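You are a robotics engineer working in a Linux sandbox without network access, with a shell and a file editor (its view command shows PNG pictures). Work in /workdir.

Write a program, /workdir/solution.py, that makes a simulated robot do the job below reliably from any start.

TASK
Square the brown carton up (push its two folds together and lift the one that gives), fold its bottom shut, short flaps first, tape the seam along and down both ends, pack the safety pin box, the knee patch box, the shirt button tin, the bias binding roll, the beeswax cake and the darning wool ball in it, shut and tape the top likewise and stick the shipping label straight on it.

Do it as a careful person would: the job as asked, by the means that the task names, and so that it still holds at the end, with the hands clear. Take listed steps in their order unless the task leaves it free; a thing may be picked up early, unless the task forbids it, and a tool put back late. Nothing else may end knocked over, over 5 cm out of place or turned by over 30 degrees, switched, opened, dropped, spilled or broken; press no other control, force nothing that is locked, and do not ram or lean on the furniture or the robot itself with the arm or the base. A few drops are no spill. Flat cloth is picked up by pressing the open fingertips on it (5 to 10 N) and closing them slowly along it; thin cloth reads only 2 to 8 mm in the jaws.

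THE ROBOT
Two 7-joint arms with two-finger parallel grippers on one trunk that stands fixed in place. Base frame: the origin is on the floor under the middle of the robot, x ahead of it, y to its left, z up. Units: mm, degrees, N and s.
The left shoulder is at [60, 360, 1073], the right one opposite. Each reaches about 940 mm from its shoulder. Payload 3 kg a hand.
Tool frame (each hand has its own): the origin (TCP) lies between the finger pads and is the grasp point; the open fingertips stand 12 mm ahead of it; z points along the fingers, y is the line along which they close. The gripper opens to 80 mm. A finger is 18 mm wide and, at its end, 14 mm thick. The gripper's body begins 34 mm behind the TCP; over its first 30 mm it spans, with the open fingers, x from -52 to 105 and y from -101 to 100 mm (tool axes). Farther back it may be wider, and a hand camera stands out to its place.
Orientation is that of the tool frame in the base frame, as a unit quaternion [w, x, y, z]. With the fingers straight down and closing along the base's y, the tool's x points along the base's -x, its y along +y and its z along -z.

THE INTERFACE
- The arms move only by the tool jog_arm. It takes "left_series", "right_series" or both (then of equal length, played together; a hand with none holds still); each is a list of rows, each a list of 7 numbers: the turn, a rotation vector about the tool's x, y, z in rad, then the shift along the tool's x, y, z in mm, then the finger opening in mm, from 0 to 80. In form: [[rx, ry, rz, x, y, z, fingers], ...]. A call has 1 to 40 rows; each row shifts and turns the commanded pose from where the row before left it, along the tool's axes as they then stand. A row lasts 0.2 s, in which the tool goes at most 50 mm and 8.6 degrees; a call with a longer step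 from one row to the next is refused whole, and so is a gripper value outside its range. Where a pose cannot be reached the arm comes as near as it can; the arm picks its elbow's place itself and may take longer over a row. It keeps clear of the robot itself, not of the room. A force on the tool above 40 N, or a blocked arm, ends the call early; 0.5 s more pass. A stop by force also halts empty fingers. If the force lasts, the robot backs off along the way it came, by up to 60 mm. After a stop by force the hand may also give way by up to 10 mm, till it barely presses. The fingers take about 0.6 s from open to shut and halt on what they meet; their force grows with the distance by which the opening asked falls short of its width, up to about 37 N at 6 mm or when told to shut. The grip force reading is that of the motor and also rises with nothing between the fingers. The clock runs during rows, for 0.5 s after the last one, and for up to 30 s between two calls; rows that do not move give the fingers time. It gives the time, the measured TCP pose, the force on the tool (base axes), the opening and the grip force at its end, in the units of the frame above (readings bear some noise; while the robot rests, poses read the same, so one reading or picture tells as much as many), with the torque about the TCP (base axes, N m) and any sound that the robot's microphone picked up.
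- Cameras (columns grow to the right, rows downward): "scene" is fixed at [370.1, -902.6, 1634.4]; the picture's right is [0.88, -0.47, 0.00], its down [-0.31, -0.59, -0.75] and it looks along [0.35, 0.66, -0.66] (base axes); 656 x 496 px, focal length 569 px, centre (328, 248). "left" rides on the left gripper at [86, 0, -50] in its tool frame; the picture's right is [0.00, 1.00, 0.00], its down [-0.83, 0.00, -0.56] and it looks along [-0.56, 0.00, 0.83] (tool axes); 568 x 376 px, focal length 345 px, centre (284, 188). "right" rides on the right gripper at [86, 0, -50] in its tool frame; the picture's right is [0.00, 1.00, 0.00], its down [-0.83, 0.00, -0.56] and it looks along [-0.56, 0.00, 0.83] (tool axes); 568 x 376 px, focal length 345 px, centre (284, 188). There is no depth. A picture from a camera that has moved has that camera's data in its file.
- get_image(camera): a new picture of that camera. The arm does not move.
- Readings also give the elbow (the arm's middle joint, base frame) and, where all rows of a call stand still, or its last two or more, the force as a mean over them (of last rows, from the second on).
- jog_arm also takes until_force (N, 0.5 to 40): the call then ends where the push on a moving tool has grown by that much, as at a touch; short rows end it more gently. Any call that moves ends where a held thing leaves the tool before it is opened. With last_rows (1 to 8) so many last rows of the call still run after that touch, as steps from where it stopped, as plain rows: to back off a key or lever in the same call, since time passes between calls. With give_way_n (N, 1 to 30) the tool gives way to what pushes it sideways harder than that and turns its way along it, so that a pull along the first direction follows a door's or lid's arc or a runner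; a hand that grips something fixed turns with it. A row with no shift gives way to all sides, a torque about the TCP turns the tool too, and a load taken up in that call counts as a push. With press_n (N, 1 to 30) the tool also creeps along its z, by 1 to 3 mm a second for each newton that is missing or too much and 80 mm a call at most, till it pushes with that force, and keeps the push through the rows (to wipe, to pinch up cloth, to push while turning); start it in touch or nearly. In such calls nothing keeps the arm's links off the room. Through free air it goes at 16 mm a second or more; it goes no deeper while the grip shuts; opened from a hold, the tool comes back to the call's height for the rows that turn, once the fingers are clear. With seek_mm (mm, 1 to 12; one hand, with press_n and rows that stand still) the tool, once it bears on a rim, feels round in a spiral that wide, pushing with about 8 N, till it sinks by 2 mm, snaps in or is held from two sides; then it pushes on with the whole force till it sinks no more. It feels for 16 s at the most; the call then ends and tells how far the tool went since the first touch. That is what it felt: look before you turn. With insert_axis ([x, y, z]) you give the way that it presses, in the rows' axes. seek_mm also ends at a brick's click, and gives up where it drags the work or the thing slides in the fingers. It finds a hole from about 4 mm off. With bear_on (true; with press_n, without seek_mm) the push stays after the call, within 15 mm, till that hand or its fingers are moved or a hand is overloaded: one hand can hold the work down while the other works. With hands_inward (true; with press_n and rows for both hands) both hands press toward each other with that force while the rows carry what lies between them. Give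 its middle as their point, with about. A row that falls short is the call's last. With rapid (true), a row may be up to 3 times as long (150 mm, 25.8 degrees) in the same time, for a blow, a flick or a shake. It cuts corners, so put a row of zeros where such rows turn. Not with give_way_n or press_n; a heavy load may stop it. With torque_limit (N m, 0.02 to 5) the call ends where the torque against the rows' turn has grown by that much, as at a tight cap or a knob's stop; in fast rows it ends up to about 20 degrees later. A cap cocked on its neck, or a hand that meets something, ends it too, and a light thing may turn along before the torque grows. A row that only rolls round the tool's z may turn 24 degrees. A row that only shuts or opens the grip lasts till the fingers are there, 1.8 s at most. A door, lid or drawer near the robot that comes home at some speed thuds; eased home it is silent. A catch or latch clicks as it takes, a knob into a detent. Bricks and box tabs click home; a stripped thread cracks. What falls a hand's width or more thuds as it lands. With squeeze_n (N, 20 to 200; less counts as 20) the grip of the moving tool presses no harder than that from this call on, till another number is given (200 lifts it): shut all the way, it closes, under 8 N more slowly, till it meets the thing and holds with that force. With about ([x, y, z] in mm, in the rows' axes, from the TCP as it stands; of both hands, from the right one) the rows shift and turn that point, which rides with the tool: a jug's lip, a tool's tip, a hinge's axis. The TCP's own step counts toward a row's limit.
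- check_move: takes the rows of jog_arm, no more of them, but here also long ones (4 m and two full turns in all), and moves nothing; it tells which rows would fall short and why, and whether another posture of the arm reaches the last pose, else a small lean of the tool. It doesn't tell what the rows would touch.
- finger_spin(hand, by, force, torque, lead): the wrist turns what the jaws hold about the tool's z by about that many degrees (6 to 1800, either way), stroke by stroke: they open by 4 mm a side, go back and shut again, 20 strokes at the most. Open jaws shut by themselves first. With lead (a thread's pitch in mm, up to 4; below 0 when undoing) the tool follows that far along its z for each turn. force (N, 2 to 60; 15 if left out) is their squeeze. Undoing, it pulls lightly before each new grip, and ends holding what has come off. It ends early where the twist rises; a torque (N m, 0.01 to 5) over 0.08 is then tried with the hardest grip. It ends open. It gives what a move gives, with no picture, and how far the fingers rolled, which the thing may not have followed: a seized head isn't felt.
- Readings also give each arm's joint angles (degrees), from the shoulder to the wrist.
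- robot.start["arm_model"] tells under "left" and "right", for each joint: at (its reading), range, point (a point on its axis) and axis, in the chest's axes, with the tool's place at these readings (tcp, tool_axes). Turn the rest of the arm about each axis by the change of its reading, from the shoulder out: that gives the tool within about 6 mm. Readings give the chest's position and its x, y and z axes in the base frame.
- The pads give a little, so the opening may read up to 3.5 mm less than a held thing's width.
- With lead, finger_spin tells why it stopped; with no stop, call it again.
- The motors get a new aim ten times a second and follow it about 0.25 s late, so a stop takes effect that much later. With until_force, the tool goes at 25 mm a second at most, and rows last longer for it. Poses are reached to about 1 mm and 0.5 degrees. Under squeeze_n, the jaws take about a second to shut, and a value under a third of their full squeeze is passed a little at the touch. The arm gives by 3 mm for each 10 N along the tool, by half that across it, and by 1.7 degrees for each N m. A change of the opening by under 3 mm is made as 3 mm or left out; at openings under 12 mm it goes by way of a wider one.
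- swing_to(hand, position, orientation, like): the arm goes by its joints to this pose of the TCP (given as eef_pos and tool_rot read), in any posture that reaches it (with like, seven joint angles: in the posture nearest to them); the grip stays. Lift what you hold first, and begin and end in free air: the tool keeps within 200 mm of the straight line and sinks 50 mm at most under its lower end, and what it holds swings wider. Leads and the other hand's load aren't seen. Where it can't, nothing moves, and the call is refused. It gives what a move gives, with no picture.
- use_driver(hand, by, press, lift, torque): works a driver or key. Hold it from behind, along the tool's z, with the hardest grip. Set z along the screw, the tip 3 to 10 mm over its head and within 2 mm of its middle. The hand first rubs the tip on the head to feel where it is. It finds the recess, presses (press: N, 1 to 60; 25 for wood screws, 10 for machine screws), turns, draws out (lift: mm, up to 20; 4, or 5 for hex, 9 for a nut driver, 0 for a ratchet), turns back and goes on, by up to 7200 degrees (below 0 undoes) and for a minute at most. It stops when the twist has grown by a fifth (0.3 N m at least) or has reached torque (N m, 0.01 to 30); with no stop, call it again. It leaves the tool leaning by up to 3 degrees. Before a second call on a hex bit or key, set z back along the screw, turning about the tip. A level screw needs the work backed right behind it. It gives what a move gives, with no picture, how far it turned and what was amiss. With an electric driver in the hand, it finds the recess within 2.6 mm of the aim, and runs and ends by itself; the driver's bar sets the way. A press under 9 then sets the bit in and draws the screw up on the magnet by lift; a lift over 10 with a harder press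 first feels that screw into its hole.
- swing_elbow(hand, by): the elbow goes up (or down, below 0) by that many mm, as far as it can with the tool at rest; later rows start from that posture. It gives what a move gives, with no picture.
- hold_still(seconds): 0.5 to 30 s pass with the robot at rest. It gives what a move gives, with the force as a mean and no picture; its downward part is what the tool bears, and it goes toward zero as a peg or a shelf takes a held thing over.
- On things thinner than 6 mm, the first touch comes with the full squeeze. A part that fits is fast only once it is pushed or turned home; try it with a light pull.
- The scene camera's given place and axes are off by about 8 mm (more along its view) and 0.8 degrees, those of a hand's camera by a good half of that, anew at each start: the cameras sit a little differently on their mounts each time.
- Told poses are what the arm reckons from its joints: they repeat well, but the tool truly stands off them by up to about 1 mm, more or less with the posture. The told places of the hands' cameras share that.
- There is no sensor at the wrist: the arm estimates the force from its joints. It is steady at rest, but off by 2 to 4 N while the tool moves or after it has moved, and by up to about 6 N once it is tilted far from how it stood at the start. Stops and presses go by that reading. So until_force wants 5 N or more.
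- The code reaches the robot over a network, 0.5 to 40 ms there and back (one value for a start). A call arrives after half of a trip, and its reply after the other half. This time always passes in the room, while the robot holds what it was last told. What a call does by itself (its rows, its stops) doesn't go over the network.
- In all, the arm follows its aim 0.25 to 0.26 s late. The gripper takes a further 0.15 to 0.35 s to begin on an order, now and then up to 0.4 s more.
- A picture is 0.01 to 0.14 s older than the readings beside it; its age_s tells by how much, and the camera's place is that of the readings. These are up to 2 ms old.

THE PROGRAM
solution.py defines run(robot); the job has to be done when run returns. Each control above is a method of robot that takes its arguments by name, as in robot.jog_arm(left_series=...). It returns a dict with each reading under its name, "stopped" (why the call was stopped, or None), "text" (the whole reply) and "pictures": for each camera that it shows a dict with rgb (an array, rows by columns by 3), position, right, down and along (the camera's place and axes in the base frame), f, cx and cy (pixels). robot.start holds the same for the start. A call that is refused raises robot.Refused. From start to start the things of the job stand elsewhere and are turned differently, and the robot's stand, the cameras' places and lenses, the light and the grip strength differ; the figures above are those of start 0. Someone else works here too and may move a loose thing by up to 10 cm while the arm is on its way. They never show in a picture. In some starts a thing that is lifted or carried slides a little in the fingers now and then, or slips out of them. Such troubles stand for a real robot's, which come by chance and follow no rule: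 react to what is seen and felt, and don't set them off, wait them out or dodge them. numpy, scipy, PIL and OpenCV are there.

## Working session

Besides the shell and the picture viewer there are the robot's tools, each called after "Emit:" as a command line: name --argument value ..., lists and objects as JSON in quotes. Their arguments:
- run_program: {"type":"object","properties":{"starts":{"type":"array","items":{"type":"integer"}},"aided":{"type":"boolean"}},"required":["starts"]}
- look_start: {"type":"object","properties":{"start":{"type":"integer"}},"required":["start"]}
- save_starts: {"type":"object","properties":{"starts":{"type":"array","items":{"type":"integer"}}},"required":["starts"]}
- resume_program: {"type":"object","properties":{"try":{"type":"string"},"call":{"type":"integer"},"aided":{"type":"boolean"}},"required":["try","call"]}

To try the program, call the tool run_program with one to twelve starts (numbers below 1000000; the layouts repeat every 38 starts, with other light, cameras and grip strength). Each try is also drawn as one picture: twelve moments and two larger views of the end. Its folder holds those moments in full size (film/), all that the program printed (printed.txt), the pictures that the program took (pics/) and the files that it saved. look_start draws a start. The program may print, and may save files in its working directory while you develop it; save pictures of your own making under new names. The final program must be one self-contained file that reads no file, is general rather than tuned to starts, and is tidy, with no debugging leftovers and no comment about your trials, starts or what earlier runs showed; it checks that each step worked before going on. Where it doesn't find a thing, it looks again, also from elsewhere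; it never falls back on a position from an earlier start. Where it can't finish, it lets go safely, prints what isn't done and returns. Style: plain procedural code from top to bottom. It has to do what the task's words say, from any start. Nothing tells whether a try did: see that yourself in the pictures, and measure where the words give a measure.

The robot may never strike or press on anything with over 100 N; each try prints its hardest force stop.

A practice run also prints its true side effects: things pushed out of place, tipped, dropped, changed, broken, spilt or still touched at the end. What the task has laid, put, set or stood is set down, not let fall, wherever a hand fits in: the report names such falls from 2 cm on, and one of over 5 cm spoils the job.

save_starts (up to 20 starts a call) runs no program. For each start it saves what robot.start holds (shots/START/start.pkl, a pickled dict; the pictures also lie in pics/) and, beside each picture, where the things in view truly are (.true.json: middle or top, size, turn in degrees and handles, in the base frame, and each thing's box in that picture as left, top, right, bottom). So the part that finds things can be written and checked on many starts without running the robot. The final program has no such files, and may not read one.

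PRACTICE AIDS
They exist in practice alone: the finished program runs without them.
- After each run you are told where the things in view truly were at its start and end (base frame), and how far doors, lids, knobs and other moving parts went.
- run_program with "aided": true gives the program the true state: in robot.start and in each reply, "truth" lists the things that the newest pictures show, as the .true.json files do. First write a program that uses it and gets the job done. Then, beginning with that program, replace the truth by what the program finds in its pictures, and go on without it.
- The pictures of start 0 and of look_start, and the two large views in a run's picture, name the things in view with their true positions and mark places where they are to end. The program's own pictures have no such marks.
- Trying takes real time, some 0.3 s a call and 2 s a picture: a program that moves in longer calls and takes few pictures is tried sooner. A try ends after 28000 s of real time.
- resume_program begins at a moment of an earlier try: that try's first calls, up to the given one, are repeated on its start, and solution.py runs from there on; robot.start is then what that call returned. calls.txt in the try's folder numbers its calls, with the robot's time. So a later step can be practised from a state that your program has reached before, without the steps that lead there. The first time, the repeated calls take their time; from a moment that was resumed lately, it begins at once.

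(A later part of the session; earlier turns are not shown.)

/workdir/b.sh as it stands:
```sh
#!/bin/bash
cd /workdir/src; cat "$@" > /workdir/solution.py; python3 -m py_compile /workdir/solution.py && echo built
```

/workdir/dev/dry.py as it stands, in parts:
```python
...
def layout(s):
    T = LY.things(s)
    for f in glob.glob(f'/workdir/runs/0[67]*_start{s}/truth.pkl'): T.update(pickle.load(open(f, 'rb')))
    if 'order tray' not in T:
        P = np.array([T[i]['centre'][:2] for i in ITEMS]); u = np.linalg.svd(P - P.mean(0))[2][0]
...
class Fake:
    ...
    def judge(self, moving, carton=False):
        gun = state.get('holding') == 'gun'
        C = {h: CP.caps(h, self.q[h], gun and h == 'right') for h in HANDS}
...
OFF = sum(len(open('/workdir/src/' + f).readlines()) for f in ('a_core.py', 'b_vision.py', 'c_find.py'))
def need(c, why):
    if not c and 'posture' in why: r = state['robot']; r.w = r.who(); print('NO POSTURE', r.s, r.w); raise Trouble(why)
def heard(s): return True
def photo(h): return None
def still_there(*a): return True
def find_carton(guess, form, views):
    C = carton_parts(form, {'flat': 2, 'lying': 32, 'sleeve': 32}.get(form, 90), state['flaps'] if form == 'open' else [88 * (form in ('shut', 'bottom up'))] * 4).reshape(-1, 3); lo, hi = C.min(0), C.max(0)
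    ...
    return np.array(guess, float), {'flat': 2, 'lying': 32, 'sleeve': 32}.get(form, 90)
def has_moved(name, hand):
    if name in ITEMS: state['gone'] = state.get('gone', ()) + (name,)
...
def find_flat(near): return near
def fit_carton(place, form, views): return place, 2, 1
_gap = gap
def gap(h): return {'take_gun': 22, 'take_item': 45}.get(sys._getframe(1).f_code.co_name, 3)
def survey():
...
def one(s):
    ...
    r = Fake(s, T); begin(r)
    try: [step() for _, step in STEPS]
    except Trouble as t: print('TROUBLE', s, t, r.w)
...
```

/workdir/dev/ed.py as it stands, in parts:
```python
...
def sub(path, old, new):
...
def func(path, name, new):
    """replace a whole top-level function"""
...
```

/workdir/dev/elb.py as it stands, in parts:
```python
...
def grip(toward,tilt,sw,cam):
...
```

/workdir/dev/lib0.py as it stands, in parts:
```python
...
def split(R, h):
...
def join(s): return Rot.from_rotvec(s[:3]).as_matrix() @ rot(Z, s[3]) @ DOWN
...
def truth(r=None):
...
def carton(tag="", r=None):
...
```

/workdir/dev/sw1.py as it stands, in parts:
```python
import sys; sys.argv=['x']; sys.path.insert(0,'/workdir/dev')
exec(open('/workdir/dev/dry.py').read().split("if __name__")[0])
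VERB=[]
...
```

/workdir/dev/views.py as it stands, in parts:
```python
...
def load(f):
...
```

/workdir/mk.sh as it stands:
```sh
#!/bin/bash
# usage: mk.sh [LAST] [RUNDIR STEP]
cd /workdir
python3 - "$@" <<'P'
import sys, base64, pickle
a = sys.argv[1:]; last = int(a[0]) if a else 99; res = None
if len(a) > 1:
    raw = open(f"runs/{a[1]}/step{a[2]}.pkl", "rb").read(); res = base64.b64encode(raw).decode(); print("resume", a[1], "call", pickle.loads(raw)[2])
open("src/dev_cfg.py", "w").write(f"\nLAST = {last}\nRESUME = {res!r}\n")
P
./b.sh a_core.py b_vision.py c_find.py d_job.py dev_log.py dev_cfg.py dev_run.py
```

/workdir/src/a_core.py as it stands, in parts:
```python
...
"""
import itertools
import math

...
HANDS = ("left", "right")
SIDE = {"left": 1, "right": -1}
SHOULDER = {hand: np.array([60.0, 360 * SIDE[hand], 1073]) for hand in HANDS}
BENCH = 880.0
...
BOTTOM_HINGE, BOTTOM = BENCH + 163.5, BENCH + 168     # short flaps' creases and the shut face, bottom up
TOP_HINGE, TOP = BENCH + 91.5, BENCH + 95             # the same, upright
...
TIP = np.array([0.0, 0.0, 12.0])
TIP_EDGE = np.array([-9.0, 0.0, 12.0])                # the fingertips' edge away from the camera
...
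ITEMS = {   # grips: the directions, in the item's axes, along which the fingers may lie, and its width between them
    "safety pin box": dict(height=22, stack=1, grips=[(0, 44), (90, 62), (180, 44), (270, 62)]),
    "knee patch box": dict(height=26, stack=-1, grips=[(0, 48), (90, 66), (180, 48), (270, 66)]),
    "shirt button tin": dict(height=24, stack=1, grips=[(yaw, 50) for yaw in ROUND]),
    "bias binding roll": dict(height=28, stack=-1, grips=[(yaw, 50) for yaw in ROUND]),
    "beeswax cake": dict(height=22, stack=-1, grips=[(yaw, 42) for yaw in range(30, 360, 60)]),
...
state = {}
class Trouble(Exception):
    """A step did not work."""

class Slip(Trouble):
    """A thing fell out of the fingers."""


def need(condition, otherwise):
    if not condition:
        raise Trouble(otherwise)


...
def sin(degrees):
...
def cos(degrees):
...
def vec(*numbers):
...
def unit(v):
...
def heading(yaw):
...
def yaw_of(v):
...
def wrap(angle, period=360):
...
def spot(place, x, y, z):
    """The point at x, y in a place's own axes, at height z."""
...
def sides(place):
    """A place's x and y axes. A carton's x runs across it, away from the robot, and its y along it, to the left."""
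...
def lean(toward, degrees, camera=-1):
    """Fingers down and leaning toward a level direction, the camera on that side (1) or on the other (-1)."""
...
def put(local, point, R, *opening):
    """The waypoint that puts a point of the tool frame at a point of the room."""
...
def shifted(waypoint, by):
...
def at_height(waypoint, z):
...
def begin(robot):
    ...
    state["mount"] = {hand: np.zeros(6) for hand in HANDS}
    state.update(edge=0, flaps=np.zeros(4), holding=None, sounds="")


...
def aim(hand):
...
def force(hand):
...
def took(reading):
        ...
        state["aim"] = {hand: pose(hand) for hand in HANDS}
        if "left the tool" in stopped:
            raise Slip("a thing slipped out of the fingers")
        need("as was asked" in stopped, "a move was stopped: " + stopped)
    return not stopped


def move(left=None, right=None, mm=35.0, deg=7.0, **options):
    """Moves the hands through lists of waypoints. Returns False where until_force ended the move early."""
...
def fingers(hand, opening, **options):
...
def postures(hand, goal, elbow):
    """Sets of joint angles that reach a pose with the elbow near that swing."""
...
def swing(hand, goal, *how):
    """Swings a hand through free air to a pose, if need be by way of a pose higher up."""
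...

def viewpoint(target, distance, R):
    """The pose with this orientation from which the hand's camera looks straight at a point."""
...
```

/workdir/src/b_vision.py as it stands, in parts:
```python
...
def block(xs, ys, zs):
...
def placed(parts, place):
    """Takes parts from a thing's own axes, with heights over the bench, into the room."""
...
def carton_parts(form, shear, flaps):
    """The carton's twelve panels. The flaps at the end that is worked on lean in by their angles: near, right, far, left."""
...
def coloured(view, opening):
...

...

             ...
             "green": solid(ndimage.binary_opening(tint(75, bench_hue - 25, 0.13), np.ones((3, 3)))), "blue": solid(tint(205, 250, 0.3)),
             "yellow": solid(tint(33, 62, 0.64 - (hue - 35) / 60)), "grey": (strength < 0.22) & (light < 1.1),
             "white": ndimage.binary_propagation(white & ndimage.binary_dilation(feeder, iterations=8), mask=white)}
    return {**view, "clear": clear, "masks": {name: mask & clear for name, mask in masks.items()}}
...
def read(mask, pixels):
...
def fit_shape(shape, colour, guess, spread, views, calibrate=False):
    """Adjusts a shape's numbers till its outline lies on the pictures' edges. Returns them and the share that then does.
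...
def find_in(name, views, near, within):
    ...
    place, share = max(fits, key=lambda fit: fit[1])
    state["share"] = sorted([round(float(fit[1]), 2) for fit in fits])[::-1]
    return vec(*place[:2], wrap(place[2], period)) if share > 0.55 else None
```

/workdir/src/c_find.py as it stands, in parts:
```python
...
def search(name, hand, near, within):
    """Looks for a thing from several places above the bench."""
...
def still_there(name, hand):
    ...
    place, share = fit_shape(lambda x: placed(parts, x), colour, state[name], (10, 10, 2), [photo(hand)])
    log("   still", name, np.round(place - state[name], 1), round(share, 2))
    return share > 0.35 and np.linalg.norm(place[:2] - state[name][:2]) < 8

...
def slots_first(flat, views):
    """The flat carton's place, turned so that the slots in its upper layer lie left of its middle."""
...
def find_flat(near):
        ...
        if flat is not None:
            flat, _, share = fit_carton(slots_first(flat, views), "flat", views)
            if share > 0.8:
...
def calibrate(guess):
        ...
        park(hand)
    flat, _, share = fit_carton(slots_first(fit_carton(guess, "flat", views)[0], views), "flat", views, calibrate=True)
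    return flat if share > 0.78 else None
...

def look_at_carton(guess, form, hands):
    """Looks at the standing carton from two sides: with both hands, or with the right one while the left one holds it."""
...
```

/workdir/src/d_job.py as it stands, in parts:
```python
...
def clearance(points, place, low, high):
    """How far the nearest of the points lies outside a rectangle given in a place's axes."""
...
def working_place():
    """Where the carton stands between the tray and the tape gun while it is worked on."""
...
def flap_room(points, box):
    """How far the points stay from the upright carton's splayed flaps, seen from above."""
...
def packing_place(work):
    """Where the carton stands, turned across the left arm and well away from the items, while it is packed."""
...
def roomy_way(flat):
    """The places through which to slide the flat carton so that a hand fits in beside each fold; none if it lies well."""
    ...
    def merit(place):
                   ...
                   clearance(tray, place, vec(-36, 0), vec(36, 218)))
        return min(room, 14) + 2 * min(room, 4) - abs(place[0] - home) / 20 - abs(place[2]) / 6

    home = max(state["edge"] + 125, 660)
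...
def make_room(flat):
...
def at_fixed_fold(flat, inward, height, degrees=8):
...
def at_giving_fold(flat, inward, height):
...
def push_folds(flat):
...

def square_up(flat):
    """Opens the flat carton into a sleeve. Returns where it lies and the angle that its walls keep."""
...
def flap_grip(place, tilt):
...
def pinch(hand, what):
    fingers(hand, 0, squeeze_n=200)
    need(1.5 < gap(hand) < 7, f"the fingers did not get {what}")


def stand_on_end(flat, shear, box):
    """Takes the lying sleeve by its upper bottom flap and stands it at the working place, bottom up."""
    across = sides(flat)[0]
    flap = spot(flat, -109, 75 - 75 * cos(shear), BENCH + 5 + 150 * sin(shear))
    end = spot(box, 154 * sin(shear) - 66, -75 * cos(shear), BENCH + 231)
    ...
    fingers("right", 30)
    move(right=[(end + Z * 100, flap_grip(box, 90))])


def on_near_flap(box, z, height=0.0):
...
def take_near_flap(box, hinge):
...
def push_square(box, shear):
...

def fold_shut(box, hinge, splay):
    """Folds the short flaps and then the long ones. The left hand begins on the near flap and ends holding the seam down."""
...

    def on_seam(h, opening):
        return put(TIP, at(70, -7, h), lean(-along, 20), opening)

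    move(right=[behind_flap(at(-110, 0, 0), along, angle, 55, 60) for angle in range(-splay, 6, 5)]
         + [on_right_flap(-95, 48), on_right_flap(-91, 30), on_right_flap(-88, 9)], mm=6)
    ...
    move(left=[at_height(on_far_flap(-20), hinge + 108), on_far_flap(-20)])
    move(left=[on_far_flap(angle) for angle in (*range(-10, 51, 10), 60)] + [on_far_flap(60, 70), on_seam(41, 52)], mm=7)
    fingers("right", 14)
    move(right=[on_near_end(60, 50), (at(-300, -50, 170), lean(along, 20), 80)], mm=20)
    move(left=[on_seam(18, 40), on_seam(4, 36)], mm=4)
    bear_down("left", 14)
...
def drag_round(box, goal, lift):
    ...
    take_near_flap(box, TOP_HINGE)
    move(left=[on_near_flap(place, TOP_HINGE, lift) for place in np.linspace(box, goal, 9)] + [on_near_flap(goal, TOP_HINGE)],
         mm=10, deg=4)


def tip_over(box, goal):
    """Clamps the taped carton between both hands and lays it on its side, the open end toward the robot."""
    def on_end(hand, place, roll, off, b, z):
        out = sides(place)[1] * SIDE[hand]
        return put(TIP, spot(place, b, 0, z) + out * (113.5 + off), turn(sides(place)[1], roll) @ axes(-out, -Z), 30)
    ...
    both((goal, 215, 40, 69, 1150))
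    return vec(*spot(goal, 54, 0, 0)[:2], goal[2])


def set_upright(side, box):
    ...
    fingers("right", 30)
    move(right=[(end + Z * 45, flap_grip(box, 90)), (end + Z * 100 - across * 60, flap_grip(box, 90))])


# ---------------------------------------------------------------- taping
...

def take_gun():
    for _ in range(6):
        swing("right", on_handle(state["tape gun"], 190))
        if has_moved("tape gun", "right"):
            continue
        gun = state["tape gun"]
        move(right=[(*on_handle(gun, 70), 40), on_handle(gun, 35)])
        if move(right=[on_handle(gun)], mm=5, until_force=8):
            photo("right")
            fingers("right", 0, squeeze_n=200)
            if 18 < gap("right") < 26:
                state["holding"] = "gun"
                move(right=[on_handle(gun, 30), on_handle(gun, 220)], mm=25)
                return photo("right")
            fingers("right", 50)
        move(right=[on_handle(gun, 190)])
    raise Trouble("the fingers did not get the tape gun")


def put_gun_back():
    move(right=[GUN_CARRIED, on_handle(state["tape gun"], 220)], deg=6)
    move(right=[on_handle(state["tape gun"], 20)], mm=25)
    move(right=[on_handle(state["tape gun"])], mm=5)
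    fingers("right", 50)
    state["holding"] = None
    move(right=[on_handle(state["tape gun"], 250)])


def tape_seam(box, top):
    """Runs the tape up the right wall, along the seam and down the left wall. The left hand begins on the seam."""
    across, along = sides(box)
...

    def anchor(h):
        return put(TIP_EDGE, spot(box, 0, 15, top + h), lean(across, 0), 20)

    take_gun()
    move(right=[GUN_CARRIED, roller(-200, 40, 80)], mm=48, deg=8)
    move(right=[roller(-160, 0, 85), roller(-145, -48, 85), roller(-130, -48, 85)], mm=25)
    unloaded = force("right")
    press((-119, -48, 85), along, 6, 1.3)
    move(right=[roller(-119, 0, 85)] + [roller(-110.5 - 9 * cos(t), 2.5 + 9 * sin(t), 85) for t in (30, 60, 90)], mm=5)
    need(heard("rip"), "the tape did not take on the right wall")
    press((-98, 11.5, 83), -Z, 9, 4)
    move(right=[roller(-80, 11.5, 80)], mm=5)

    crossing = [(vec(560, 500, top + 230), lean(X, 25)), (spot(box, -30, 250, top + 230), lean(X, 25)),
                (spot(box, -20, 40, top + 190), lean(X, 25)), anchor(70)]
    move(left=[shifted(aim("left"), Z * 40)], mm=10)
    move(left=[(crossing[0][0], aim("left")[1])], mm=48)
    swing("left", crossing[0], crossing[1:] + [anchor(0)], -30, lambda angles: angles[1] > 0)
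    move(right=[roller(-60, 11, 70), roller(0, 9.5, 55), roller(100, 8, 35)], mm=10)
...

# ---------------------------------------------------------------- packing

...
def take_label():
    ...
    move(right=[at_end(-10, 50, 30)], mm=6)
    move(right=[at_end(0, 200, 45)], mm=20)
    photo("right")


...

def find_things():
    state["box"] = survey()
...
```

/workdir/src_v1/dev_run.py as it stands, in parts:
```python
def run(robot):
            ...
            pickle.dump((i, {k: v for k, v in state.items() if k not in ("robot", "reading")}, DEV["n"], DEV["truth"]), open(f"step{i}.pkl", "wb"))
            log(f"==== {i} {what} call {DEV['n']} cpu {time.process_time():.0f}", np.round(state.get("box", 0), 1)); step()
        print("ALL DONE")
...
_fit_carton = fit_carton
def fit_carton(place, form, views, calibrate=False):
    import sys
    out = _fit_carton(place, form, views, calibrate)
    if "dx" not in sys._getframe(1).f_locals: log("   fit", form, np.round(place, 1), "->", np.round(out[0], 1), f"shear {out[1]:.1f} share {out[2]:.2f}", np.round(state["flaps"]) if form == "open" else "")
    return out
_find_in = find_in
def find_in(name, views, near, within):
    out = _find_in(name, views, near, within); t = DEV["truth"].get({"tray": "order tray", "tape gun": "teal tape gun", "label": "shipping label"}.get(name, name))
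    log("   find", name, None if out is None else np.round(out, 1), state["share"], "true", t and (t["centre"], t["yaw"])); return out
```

```bash
cd /workdir && cat > /tmp/e.py <<'EOF'
import sys; sys.path.insert(0,'dev')
from ed import *
sub(D, """    crossing = [(vec(560, 500, top + 230), lean(X, 25)), (spot(box, -30, 250, top + 230), lean(X, 25)),
                (spot(box, -20, 40, top + 190), lean(X, 25)), anchor(70)]
""", """    crossing = [(vec(705, 450, top + 205), lean(X, 21)), (spot(box, 10, 250, top + 222), lean(X, 3)),
                (spot(box, 10, 50, top + 170), lean(X, 8)), anchor(70)]
""")
sub(D, "[anchor(0)], -30, lambda", "[anchor(0)], -45, lambda")
sub(D, """    move(right=[GUN_CARRIED, roller(-200, 40, 80)], mm=48, deg=8)
    move(right=[roller(-160, 0, 85), roller(-145, -48, 85), roller(-130, -48, 85)], mm=25)
    unloaded = force("right")
    press((-119, -48, 85), along, 6, 1.3)
    move(right=[roller(-119, 0, 85)] + [roller(-110.5 - 9 * cos(t), 2.5 + 9 * sin(t), 85) for t in (30, 60, 90)], mm=5)
    need(heard("rip"), "the tape did not take on the right wall")
    press((-98, 11.5, 83), -Z, 9, 4)
    move(right=[roller(-80, 11.5, 80)], mm=5)
""", """    move(right=[GUN_CARRIED, roller(-185, 40, 76)], mm=48, deg=8)
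    move(right=[roller(-160, 0, 79), roller(-145, -48, 81), roller(-130, -48, 81)], mm=25)
    unloaded = force("right")
    press((-119, -48, 81), along, 6, 1.3)
    move(right=[roller(-119, 0, 81)] + [roller(-110.5 - 9 * cos(t), 2.5 + 9 * sin(t), 81) for t in (30, 60, 90)], mm=5)
    need(heard("rip"), "the tape did not take on the right wall")
    press((-98, 11.5, 81), -Z, 9, 4)
    move(right=[roller(-80, 11.5, 80)], mm=5)
""")
s=open('dev/dry.py').read()
s=s.replace("""    for f in glob.glob(f'/workdir/runs/0[67]*_start{s}/truth.pkl'): T.update(pickle.load(open(f, 'rb')))
""","""    for f in glob.glob(f'/workdir/runs/*_start*/step1.pkl'):
        if int(f.split('_start')[1].split('/')[0]) % 38 == s and os.path.exists(f.replace('step1', 'step0')): T.update(pickle.load(open(f, 'rb'))[3])
""")
open('dev/dry.py','w').write(s)
EOF
python3 /tmp/e.py; cat > /tmp/t.py <<'EOF'
import sys; sys.path.insert(0,'/workdir/dev')
from dry import *
for s in range(38):
    T=layout(s); r=Fake(s,T); begin(r)
    park=lambda h: None
    import dry; dry.park=park
    flat=survey(); w=roomy_way(flat); end=w[-1] if w else flat
    ok=[len(postures('left',at_fixed_fold(end,-15,h),0))>0 for h in (170,100,3)]
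    work=working_place()
    print(s,state['edge'],flat,'->',end if w else '', '' if all(ok) else ok, 'work',work,'pack',packing_place(work), round(flap_room(np.array([state[n][:2] for n in ITEMS]),packing_place(work))), 'label',state['label'])
EOF
OMP_NUM_THREADS=1 python3 /tmp/t.py
```

```text
0 536 [ 696. -159.   20.] -> [ 656. -150.   10.]  work [618. -50.   1.] pack [ 601. -110.   55.] 80 label [ 648. -592.    7.]
1 484 [ 665. -164.   15.] -> [ 624. -135.   20.]  work [600. -40.   2.] pack [ 600. -105.   55.] 118 label [ 610. -585.  -21.]
2 388 [535. -85.   0.] -> [608. -70.   0.]  work [600. -10.   5.] pack [600. -80.  55.] 115 label [ 484. -510.    0.]
3 584 [727.   2.  10.] ->   work [666. -10.   5.] pack [649. -10.  55.] 140 label [ 722. -508.  -12.]
4 480 [ 663. -165.   -7.] -> [ 660. -150.    0.]  work [600. -20.   4.] pack [600. -75.  55.] 116 label [ 621. -604.   22.]
5 484 [ 604. -200.  -16.] ->   work [600. -70.  -0.] pack [ 600. -110.   55.] 91 label [ 574. -632.  -13.]
6 532 [670. -53.   9.] ->   work [614. -10.   5.] pack [600. -35.  55.] 118 label [ 691. -504.    2.]
7 536 [685. -85.   0.] -> [656. -65.   0.]  work [618. -10.   5.] pack [601. -10.  55.] 127 label [ 634. -510.    0.]
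8 536 [699.  -5.  36.] -> [656. -30.   0.]  work [618. -10.   5.] pack [601. -10.  55.] 205 label [ 669. -505.    1.]
9 380 [615.   2. 120.] -> [ 660. -135.    0.]  work [600. -10.   5.] pack [600. -70.  55.] 118 label [ 506. -598.  -30.]
10 432 [584. -59.   0.] -> [612. -40.   5.]  work [600. -10.   5.] pack [600. -65.  55.] 118 label [ 559. -489.   18.]
11 532 [731.   0.   0.] -> [652.  25.   0.]  work [614.  42.   9.] pack [600.  22.  55.] 115 label [ 604. -435.    1.]
12 428 [614. -77.   0.] -> [628. -55.   0.]  work [600. -10.   5.] pack [600. -25.  55.] 117 label [ 589. -507.   23.]
13 436 [588. -34.  27.] -> [696. -50.  -5.]  work [600. -10.   5.] pack [600. -50.  55.] 116 label [ 582. -505.  -21.]
14 385 [535. -35.   0.] -> [745. -45.   5.]  work [600.   9.   6.] pack [600. -96.  55.] 117 label [ 484. -460.    0.]
15 485 [601. -45.  18.] -> [705. -25. -15.]  work [600.  -2.   5.] pack [600. -67.  55.] 116 label [ 567. -488.   -7.]
16 485 [670. -90.  62.] -> [ 665. -115.    0.]  work [600. -10.   5.] pack [600. -60.  55.] 115 label [ 585. -606.   25.]
17 585 [728. -78.  30.] -> [ 705. -105.    0.]  work [667. -10.   5.] pack [ 650. -100.   55.] 116 label [ 687. -560.   17.]
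18 485 [639. -82.  36.] -> [665. -65.   0.]  work [600. -10.   5.] pack [600. -30.  55.] 117 label [ 577. -530.  -13.]
19 435 [ 607. -153.  -14.] -> [ 635. -120.   10.]  work [600. -45.   2.] pack [ 600. -100.   55.] 115 label [ 541. -574.   -3.]
20 485 [ 635. -135.    0.] -> [ 585. -125.   25.]  work [600. -65.  -0.] pack [ 600. -110.   55.] 106 label [ 584. -560.    0.]
21 535 [ 685. -185.    0.] -> [ 655. -155.    0.]  work [617. -25.   3.] pack [ 600. -105.   55.] 118 label [ 634. -610.    0.]
22 435 [ 581. -199.    0.] -> [ 695. -175.   -5.]  work [600. -90.  -2.] pack [ 600. -110.   55.] 62 label [ 510. -637.  -21.]
23 385 [619.   7.  11.] -> [705.   5.  -5.]  work [600.  24.   8.] pack [600. -36.  55.] 118 label [ 488. -450.    6.]
24 585 [701. -72.  16.] ->   work [667. -10.   5.] pack [650. -20.  55.] 116 label [ 670. -535.   -1.]
25 435 [ 567. -148.    0.] -> [ 655. -125.    0.]  work [600. -15.   4.] pack [ 600. -110.   55.] 82 label [ 542. -578.   -2.]
26 535 [ 716. -131.   10.] -> [ 655. -115.    0.]  work [617. -10.   5.] pack [600. -20.  55.] 117 label [ 655. -575.    0.]
27 535 [ 685. -135.    0.] -> [ 635. -110.    0.]  work [617. -30.   3.] pack [600. -65.  55.] 116 label [ 634. -560.    0.]
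28 535 [ 735. -188.   21.] -> [ 655. -175.    0.]  work [617. -10.   5.] pack [600. -55.  55.] 118 label [ 625. -626.   12.]
29 485 [661.   3.  12.] -> [605.  10.  -5.]  work [600.  48.  10.] pack [600.  28.  55.] 117 label [ 600. -431.  -21.]
30 385 [ 592. -171.    2.] -> [ 665. -120.    0.]  work [600. -10.   5.] pack [ 600. -105.   55.] 116 label [ 485. -593.   -2.]
31 485 [ 635. -185.    0.] -> [ 605. -200.  -30.]  work [ 600. -100.   -3.] pack [ 600. -110.   55.] 48 label [ 584. -610.    0.]
32 435 [585. -35.   0.] -> [655.  -5.   0.]  work [600.   9.   6.] pack [600.   9.  55.] 118 label [ 534. -460.    0.]
33 385 [526. -46.   0.] -> [665. -30.   0.]  work [600. -10.   5.] pack [600. -10.  55.] 134 label [ 462. -503.  -13.]
34 584 [ 694. -200.  -10.] -> [ 704. -210.  -25.] [False, False, False] work [ 666. -105.   -4.] pack [ 649. -140.   55.] 37 label [ 641. -643.   16.]
35 435 [651. -73.   1.] -> [735. -15.  -5.]  work [600.   6.   6.] pack [600. -69.  55.] 116 label [ 543. -463.    3.]
36 385 [535. -35.   0.] -> [665. -15.  -5.]  work [600.   9.   6.] pack [600. -76.  55.] 115 label [ 484. -460.    0.]
37 585 [ 735. -135.    0.] -> [ 705. -105.    0.]  work [667. -10.   5.] pack [650. -15.  55.] 119 label [ 684. -560.    0.]
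```

```bash
cd /workdir && cat > /tmp/e.py <<'EOF'
import sys; sys.path.insert(0,'dev')
from ed import *
sub(A, '''class Slip(Trouble):
    """A thing fell out of the fingers."""


def need(condition, otherwise):
    if not condition:
        raise Trouble(otherwise)
''', '''class Miss(Trouble):
    """The fingers missed or lost a thing; the step can be tried again."""


def need(condition, otherwise, kind=Trouble):
    if not condition:
        raise kind(otherwise)
''')
sub(A, '''        if "left the tool" in stopped:
            raise Slip("a thing slipped out of the fingers")
''', '''        need("left the tool" not in stopped, "a thing slipped out of the fingers", Miss)
''')
sub(A, '''def viewpoint(''', '''def back_off(hand):
    """Opens the fingers, draws them back and lifts the hand."""
    fingers(hand, min(max(gap(hand) + 12, 30), 80))
    p, R = aim(hand)
    if p[2] < 1150:
        back = p - R[:, 2] * 60
        move(**{hand: [(back, R), at_height((back - unit(back - SHOULDER[hand]) * 40, R), 1160)]}, mm=20)


def viewpoint(''')
sub(A, ', holding=None, sounds="")', ', sounds="")')
sub(C, '''    state["share"] = sorted([round(float(fit[1]), 2) for fit in fits])[::-1]
''' if 0 else '''    log("   still", name, np.round(place - state[name], 1), round(share, 2))
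''', "")
sub(B, '''    state["share"] = sorted([round(float(fit[1]), 2) for fit in fits])[::-1]
''', "")
func(C, "fit_carton", '''
def fit_carton(place, form, views, calibrate=False):
    """The carton's place, its walls' angle, its flaps' angles, and the share of its outline that fits the pictures."""
    shear, give = {"flat": (2, 0.5), "lying": (32, 12), "sleeve": (32, 12)}.get(form, (90, 2))
    flaps, flap_give = {"open": (state["flaps"], 15), "bottom up": (88, 4), "shut": (88, 4)}.get(form, (0, 3))
    x, share = fit_shape(lambda x: placed(carton_parts(form, x[3], x[4:]), x), "brown", np.r_[place, shear, np.zeros(4) + flaps],
                         (12, 12, 6, give, *[flap_give] * 4), views, calibrate)
    return x[:3], x[3], x[4:], share
''')
func(C, "find_carton", '''
def find_carton(form, views):
    """Finds the carton near its last place and keeps what was seen. Returns whether it has this form."""
    fit = fit_carton(state["box"], form, views)
    if fit[3] < 0.8:
        others = [fit_carton(state["box"] + (dx, dy, 0), form, views) for dx in range(-90, 91, 45) for dy in range(-90, 91, 45)]
        fit = fit_carton(max(others, key=lambda other: other[3])[0], form, views)
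    if fit[3] > 0.6:
        state["box"], state["shear"] = fit[:2]
        state["flaps"] = fit[2] if form == "open" else state["flaps"]
    return fit[3] > 0.6
''')
func(C, "look_at_carton", '''
def views_of_carton(hands, height, back=0):
    """Pictures of the carton from two sides: from both hands, or from the right one while the left one holds it."""
    middle = spot(state["box"], 0, 0, BENCH + height)
    lookouts = [("right", 95), ("right", 50)] if len(hands) == 1 else [("left", -50), ("right", 50)]
    views = []
    for hand, yaw in sorted(lookouts, key=lambda lookout: SIDE[lookout[0]] * aim(lookout[0])[0][1]):
        swing(hand, viewpoint(middle - Y * 60 * (state["shear"] < 60), 430 + back, lean(heading(yaw), 10)))
        views += [photo(hand)] if len(hands) == 1 else []
    return views or [photo(hand) for hand in hands]


def look_at_carton(form, hands=HANDS):
    """Checks that the carton has this form, if need be with a second look from farther off. Returns its place."""
    height = 100 if form in ("sleeve", "bottom up") else 50
    need(any(find_carton(form, views_of_carton(hands, height, back)) for back in (0, 70)), f"the carton was not found {form}")
    return state["box"]
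''')
sub(C, '''            flat, _, share = fit_carton(slots_first(flat, views), "flat", views)''', '''            flat, *_, share = fit_carton(slots_first(flat, views), "flat", views)''')
sub(C, '''    flat, _, share = fit_carton(slots_first(fit''', '''    flat, *_, share = fit_carton(slots_first(fit''')
sub(D, '''        return min(room, 14) + 2 * min(room, 4) - abs(place[0] - home) / 20 - abs(place[2]) / 6
''', '''        stretch = max(0, np.linalg.norm(spot(place, 0, 185, 1073) - SHOULDER["left"]) - 740) + max(0, 600 - place[0])
        return min(room, 14) + 2 * min(room, 4) - abs(place[0] - home) / 20 - abs(place[2]) / 6 - stretch
''')
func(D, "square_up", '''
def square_up():
    """Opens the flat carton into a lying sleeve."""
    for _ in range(4):
        flat = make_room(state["box"])
        swing("right", at_giving_fold(flat, -15, 170))
        swing("left", at_fixed_fold(flat, -15, 170))
        state["box"], *_, share = fit_carton(flat, "flat", [photo(hand) for hand in HANDS])
        if share > 0.7 and np.abs(state["box"] - flat).max() < 8:
            push_folds(state["box"])
            if find_carton("lying", [photo(hand) for hand in HANDS]) and state["shear"] > 24:
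                return
        park("left")
        state["box"] = find_flat(flat)
    raise Trouble("the carton did not open")
''')
sub(D, '''f"the fingers did not get {what}")''', '''f"the fingers did not get {what}", Miss)''')
sub(D, '''def stand_on_end(flat, shear, box):
    """Takes the lying sleeve by its upper bottom flap and stands it at the working place, bottom up."""
    across = sides(flat)[0]
''', '''def stand_on_end(again):
    """Takes the lying sleeve by its upper bottom flap and stands it at the working place, bottom up."""
    if again:
        look_at_carton("lying")
    flat, shear, box = state["box"], state["shear"], state["work"]
    across = sides(flat)[0]
''')
sub(D, '''    move(right=[(end + Z * 100, flap_grip(box, 90))])
''', '''    move(right=[(end + Z * 100, flap_grip(box, 90))])
    state["box"] = box
''')
sub(D, '''    move(left=[on_near_flap(place, TOP_HINGE, lift) for place in np.linspace(box, goal, 9)] + [on_near_flap(goal, TOP_HINGE)],
         mm=10, deg=4)
''', '''    try:
        move(left=[on_near_flap(place, TOP_HINGE, lift) for place in np.linspace(box, goal, 9)] + [on_near_flap(goal, TOP_HINGE)],
             mm=10, deg=4)
    finally:
        p, R = aim("left")
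        yaw = yaw_of(R[:, 0]) - 90
        state["box"] = vec(*spot((*p[:2], yaw), 77, -15, 0)[:2], wrap(yaw))
''')
sub(D, '''    return vec(*spot(goal, 54, 0, 0)[:2], goal[2])
''', '''    state["box"] = vec(*spot(goal, 54, 0, 0)[:2], goal[2])
''')
sub(D, '''(end + Z * 100 - across * 60, flap_grip(box, 90))])
''', '''(end + Z * 100 - across * 60, flap_grip(box, 90))])
    state["box"] = box
''')
func(D, "take_gun", '''
def take_gun():
    for _ in range(6):
        swing("right", on_handle(state["tape gun"], 190), [on_handle(state["tape gun"])])
        if has_moved("tape gun", "right"):
            continue
        gun = state["tape gun"]
        move(right=[(*on_handle(gun, 70), 40), on_handle(gun, 35)])
        if move(right=[on_handle(gun)], mm=5, until_force=8):
            fingers("right", 0, squeeze_n=200)
            if 18 < gap("right") < 26:
                state.setdefault("gun's home", gun)
                return move(right=[on_handle(gun, 30), on_handle(gun, 220)], mm=35)
            fingers("right", 50)
        move(right=[on_handle(gun, 190)])
    raise Trouble("the fingers did not get the tape gun")
''')
func(D, "put_gun_back", '''
def put_gun_back():
    home = state["gun's home"]
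    move(right=[GUN_CARRIED, on_handle(home, 220), on_handle(home, 60)], mm=48, deg=8)
    move(right=[on_handle(home, 12), on_handle(home, 5), on_handle(home)], mm=20)
    fingers("right", 50)
    state["tape gun"] = state.pop("gun's home")
    move(right=[on_handle(home, 250)])
''')
s = open(D).read()
s = s.replace('''def tape_seam(box, top):
    """Runs the tape''', '''def crossing(box, top):
    """The left hand's way over the right arm, down to where it holds the carton against the roller's push."""
    return [(vec(705, 450, top + 205), lean(X, 21)), (spot(box, 10, 250, top + 222), lean(X, 3)),
            (spot(box, 10, 50, top + 170), lean(X, 8)),
            *[put(TIP_EDGE, spot(box, 0, 15, top + h), lean(sides(box)[0], 0), 20) for h in (70, 20, 1)]]


def run_tape(box, top):
    """Runs the tape''')
s = s.replace('''    def anchor(h):
        return put(TIP_EDGE, spot(box, 0, 15, top + h), lean(across, 0), 20)

    take_gun()
''', '')
a = s.index("    crossing = [(vec(705"); b = s.index("# ---------------------------------------------------------------- packing")
s = s[:a] + '''    over = crossing(box, top)
    move(left=[shifted(aim("left"), Z * 20), shifted(aim("left"), Z * 50), (over[0][0], aim("left")[1])], mm=48)
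    swing("left", over[0], over[1:], -45, lambda angles: angles[1] > 0)
    move(right=[roller(-60, 11, 70), roller(0, 9.5, 55), roller(100, 8, 35)], mm=10)
    need(heard("rip"), "the tape did not run along the seam")
    move(right=[roller(106, 7, 0)], deg=5)

    move(left=over[1:-1], mm=45)
    move(left=over[-1:], mm=5)
    bear_down("left", 15)
    offset += along * offset[2]
    move(right=[roller(111 + 13 * sin(t), 10 * cos(t) - 2, 0) for t in (20, 45, 70, 90)], mm=3)
    for stage in ((120, -6, 2), (119.5, -28, 11), (119, -52, 20)):
        press(stage, -along, 7, 3)
    move(right=[roller(130, -52, 20)], mm=4)
    state["taped"] = top
    move(left=over[-2::-1], mm=45)
    move(right=[roller(130, -52, 47), roller(160, -30, 47), roller(165, 70, 47)], mm=15, deg=4)
    need(heard("snap"), "the tape was not cut")
    move(right=[roller(0, 70, 55), roller(-170, 70, 70)], mm=48)


def after_dropping_gun(box, top):
    """Clears the way for the right hand to look for the gun, and keeps the seam shut while it is not yet taped."""
    p, R = aim("right")
    state["tape gun"] = vec(*(p - R[:, 0] * 45)[:2], yaw_of(-R[:, 0] - R[:, 2] * R[2, 0]))
    on_seam = aim("left")[0][2] < top + 25 and aim("left")[0][1] > aim("right")[0][1]
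    if aim("left")[0][1] < 300 and not on_seam:
        move(left=crossing(box, top)[-2::-1], mm=45)
    move(right=[(*at_height(aim("right"), max(p[2], top + 150)), 50), GUN_CARRIED])
    if not on_seam and state["taped"] != top:
        swing("left", pressing_seam(box, top + 150, 36))
        move(left=[pressing_seam(box, top + 20, 36), pressing_seam(box, top, 36)], mm=20)
    if state["taped"] != top:
        bear_down("left", 14)


def tape_seam(box, top):
    for _ in range(5):
        try:
            take_gun()
            if state["taped"] != top:
                run_tape(box, top)
            return put_gun_back()
        except Miss:
            after_dropping_gun(box, top)
    raise Trouble("the tape gun keeps slipping out")


''' + s[b:]
s = s.replace('''    def on_seam(h, opening):
        return put(TIP, at(70, -7, h), lean(-along, 20), opening)

''', '').replace("on_seam(41, 52)", "pressing_seam(box, hinge + 41, 52)").replace("on_seam(18, 40), on_seam(4, 36)", "pressing_seam(box, hinge + 18, 40), pressing_seam(box, hinge + 4, 36)")
s = s.replace('''def fold_shut(''', '''def pressing_seam(box, z, opening):
    """The left hand with a fingertip on each long flap."""
    return put(TIP, spot(box, -7, 70, z), lean(-sides(box)[1], 20), opening)


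def fold_shut(''')
open(D, "w").write(s)
sub(A, 'sounds="")', 'sounds="", shear=0, taped=None, unpacked=list(ITEMS), level={1: BENCH + 3.5, -1: BENCH + 3.5})')
func(D, "pack", '''
def set_in_carton(name, grip):
    """Carries an item over and sets it down on one of two stacks, one on each side of the carton's middle line."""
    box, side = state["box"], ITEMS[name]["stack"]
    across, along = sides(box)
    rest = state["level"][side] + held_at(name)

    def in_carton(z):
        return spot(box, 35 * side, 0, z) + along * max(0, z - 1065), lean(across * side, grip[1], 1)

    move(left=[on_item(name, grip, 50)[:2], on_item(name, grip, 200)[:2]], mm=35)
    swing("left", in_carton(1120), [in_carton(1065), in_carton(900)])
    move(left=[in_carton(1065), in_carton(rest + 16)], mm=30)
    move(left=[in_carton(rest - 1)], mm=5, until_force=6)
    need(gap("left") > grip[2] / 2, f"the {name} was lost on the way", Miss)
    fingers("left", min(grip[2] + 10, 80))
    move(left=[in_carton(1065), in_carton(1120)], mm=25)


def fell_in(name):
    """Looks for an item that slipped out. Returns whether it lies in the carton."""
    near = aim("left")[0]
    back_off("left")
    state[name] = search(name, "left", near, 300)
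    return clearance(state[name][None, :2], state["box"], vec(-70, -105), vec(70, 105)) < 0


def pack_items(again):
    if again:
        look_at_carton("open")
    park("right")
    while state["unpacked"]:
        name = state["unpacked"][0]
        try:
            set_in_carton(name, take_item(name))
        except Miss:
            if not fell_in(name):
                raise
        state["level"][ITEMS[name]["stack"]] += ITEMS[name]["height"]
        state["unpacked"].remove(name)
''')
sub(D, '''    photo("right")
    fingers("right", 0, squeeze_n=200)
    need(0.2 < gap("right") < 3, "the fingers did not get the label")''', '''    fingers("right", 0, squeeze_n=200)
    need(0.2 < gap("right") < 3, "the fingers did not get the label", Miss)''')
sub(D, '''    move(right=[at_end(0, 200, 45)], mm=20)
    photo("right")
''', '''    move(right=[at_end(0, 200, 45)], mm=30)
''')
s = open(D).read()
s = s[:s.index("def find_things():")] + '''def find_things(again):
    state["box"] = survey()
    state["work"] = working_place()


def open_sleeve(again):
    square_up()


def fold_bottom(again):
    box = look_at_carton("sleeve")
    park("right")
    take_near_flap(box, BOTTOM_HINGE)
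    push_square(box, state["shear"])
    fold_shut(box, BOTTOM_HINGE, 5)
    state["shear"] = 90


def tape_bottom(again):
    tape_seam(look_at_carton("bottom up", ["right"]), BOTTOM)


def lay_on_side(again):
    tip_over(look_at_carton("bottom up"), state["work"])


def stand_upright(again):
    set_upright(look_at_carton("on its side"), vec(max(state["edge"] + 55, 600), *state["work"][1:]))


def splay_short_flaps(again):
    box = look_at_carton("open")
    splay_flaps(box, sides(box)[1], 110, TOP_HINGE, 100)
    state["flaps"][1::2] = -45


def turn_for_packing(again):
    drag_round(look_at_carton("open"), packing_place(state["work"]), 8)
    fingers("left", 30)
    move(left=[at_height(aim("left"), 1130)])


def splay_long_flaps(again):
    box = look_at_carton("open")
    splay_flaps(box, sides(box)[0], 75.25, TOP_HINGE + 4, 150)
    state["flaps"][::2] = -70
    look_at_carton("open")
    need(state["flaps"][::2].max() < -55, "the long flaps did not stay open", Miss)


def raise_flaps(again):
    raise_long_flaps(look_at_carton("open"))
    state["flaps"][::2] = -10


def fold_top(again):
    drag_round(look_at_carton("open"), state["work"], 1)
    box = look_at_carton("open", ["right"])
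    start = shifted(behind_flap(spot(box, 0, -110, TOP_HINGE), sides(box)[1], -60, 55, 60), -sides(box)[1] * 20)
    swing("right", at_height(start, 1130))
    move(right=[start])
    fold_shut(box, TOP_HINGE, 55)


def tape_top(again):
    tape_seam(look_at_carton("shut", ["right"]), TOP)


def label_top(again):
    box = look_at_carton("shut")
    park("left")
    take_label()
    stick_label(box)
    views = views_of_carton(HANDS, 50)
    face = placed([block(range(-30, 31, 5), range(-48, 49, 6), [TOP - BENCH])], box)[0]
    need(np.mean([read(view["masks"]["pale"], project(view, face)) for view in views]) > 0.6, "the label is not on the carton")
    for hand in HANDS:
        park(hand)


STEPS = [("finding the things", find_things), ("squaring the carton up", open_sleeve), ("standing it on end", stand_on_end),
         ("folding the bottom", fold_bottom), ("taping the bottom", tape_bottom), ("laying it on its side", lay_on_side),
         ("standing it upright", stand_upright), ("opening the short flaps", splay_short_flaps),
         ("turning it for packing", turn_for_packing), ("opening the long flaps", splay_long_flaps), ("packing", pack_items),
         ("raising the long flaps", raise_flaps), ("folding the top", fold_top), ("taping the top", tape_top),
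         ("labelling", label_top)]


def do(step):
    """Does a step, and begins it again where the fingers missed or lost their thing."""
    for tries in range(5):
        try:
            return step(again=tries > 0)
        except Miss as miss:
            print(f"Once more: {miss}.")
            for hand in HANDS:
                back_off(hand)
    raise Trouble("the fingers keep missing")


def let_go():
    """Sets down what the hands hold and takes them away."""
    for hand in HANDS:
        with contextlib.suppress(Trouble, state["robot"].Refused):
            if hand == "right" and "gun's home" in state and 18 < gap(hand) < 26:
                move(right=[shifted(aim(hand), Z * 30), at_height(aim(hand), 1250)], mm=20)
                put_gun_back()
            elif state["opening"][hand] == 0 and gap(hand) > 0.2:
                move(**{hand: [at_height(aim(hand), BENCH + 15)]}, mm=5, until_force=6)
        with contextlib.suppress(Trouble, state["robot"].Refused):
            back_off(hand)
            park(hand)


def run(robot):
    begin(robot)
    for done, (_, step) in enumerate(STEPS):
        try:
            do(step)
        except (Trouble, robot.Refused) as trouble:
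            print(f"Stopped: {trouble}. Not done: " + ", ".join(what for what, _ in STEPS[done:]) + ".")
            return let_go()
    print("The carton is packed, taped and labelled.")
'''
open(D, "w").write(s)
sub(A, "import itertools\n", "import contextlib\nimport itertools\n")
sub(B, '''"grey": (strength < 0.22) & (light < 1.1),
''', '''"grey": (strength < 0.22) & (light < 1.1), "pale": white,
''')
# dev
s = open('src/dev_run.py').read()
s = s.replace('np.round(state.get("box", 0), 1)); step()', 'np.round(state.get("box", 0), 1)); do(step)')
s = s.replace('''shear {out[1]:.1f} share {out[2]:.2f}", np.round(state["flaps"]) if form == "open" else "")''', '''shear {out[1]:.1f} share {out[3]:.2f}", np.round(out[2]))''')
s = s.replace(', state["share"], "true"', ', "true"')
s += '''_back_off = back_off
def back_off(hand):
    log("   BACK OFF", hand); return _back_off(hand)
'''
open('src/dev_run.py', 'w').write(s)
s = open('dev/dry.py').read()
a = s.index("def find_carton("); b = s.index("def has_moved(")
s = s[:a] + '''def find_carton(form, views):
    guess = state['box']; state['shear'] = {'flat': 2, 'lying': 32, 'sleeve': 32}.get(form, 90)
    C = carton_parts(form, state['shear'], state['flaps'] if form == 'open' else [88 * (form in ('shut', 'bottom up'))] * 4).reshape(-1, 3); lo, hi = C.min(0), C.max(0)
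    state['cbox'] = {'CARTON': (vec(*spot(guess, *(lo + hi)[:2] / 2, 0)[:2], guess[2]), (hi - lo)[:2] / 2, BENCH + hi[2])}
    return True
def project(*a): return None
def read(*a): return 1
''' + s[b:]
s = s.replace("def photo(h): return None", "def photo(h): return {'masks': {'pale': 0}}").replace("return place, 2, 1", "return place, 2, 0, 1").replace("def need(c, why):", "def need(c, why, kind=None):")
s = s.replace("[step() for _, step in STEPS]", "[step(False) for _, step in STEPS]").replace("gun = state.get('holding') == 'gun'", "gun = \"gun's home\" in state")
open('dev/dry.py', 'w').write(s)
EOF
python3 /tmp/e.py && ./mk.sh && python3 -c "import solution" && time OMP_NUM_THREADS=1 python3 dev/dry.py "[5,34]" 6 2>&1 | head -40 | cut -c1-220
```

```text
built
NO POSTURE 34 splay_flaps:284@splay_lo
TROUBLE 34 no posture reaches a pose splay_flaps:284@splay_lo
34 584 [ 666. -105.   -4.] [ 649. -140.   55.];  5 484 [600. -70.  -0.] [ 600. -110.   55.];  fold_shut:260@fold_bot    REACH l   -1068 [  30.   69.    4.    7.   -1.  120. -146.]  1: [34]
fold_shut:260@fold_bot    slack l       2 j4 [  29.   69.    3.    7.   -1.  117. -153.]  1: [34]
fold_shut:261@fold_bot    REACH l   -1660 [  35.   75.    4.   12.   -2.  118. -149.]  1: [34]
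fold_shut:261@fold_bot    slack l       2 j4 [  32.   72.    4.    7.   -2.  115. -150.]  1: [34]
fold_shut:267@fold_bot    REACH l    -860 [  30.   32.    7.   75.   -0.   74. -148.]  1: [34]
fold_shut:268@fold_bot    REACH l    -282 [ 28.  67.  25.   7.  -3.  97. -73.]  1: [34]
fold_shut:269@fold_bot    REACH l    -551 [ 22.  73. 115.   7. -90. 106. -59.]  1: [34]
fold_shut:269@fold_bot    slack l       2 j4 [ 28.  69.  25.   7.  -3.  93. -59.]  1: [34]
fold_shut:272@fold_bot    REACH l    -535 [ 23.  75. 110.   7. -90. 105. -60.]  1: [34]
fold_shut:272@fold_bot    slack l       2 j4 [ 23.  73. 111.   7. -90. 107. -59.]  1: [34]
run_tape:429@tape_bot     REACH l    -568 [  8.  66. 115.   7. -90. 120. -70.]  1: [34]
run_tape:429@tape_bot     slack l       2 j4 [ 23.  74. 111.   7. -90. 106. -59.]  1: [34]
run_tape:435@tape_bot     arms        -16 fore1/fore2  1: [34]
run_tape:436@tape_bot     arms        -22 fore1/fore2  1: [34]
run_tape:439@tape_bot     arms        -23 fore1/fore2  1: [34]
run_tape:441@tape_bot     arms        -23 fore1/fore2  1: [34]
run_tape:442@tape_bot     arms        -24 fore1/fore2  1: [34]
run_tape:444@tape_bot     REACH l    -663 [-14.  56.  98.   7. -90. 114.  -5.]  1: [34]
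run_tape:444@tape_bot     arms        -18 fore1/fore2  1: [34]
run_tape:444@tape_bot     slack l       2 j4 [ 18.  54.  61.   7. -59. 120.  25.]  1: [34]
turn_for_packing:660@turn_forREACH l     -85 [ 47.  55.  -3.  24.   2. 100.  11.]  1: [34]
real	0m23.560s
user	0m37.062s
sys	0m0.192s
```

```bash
cd /workdir && ./mk.sh
```

```text
built
```

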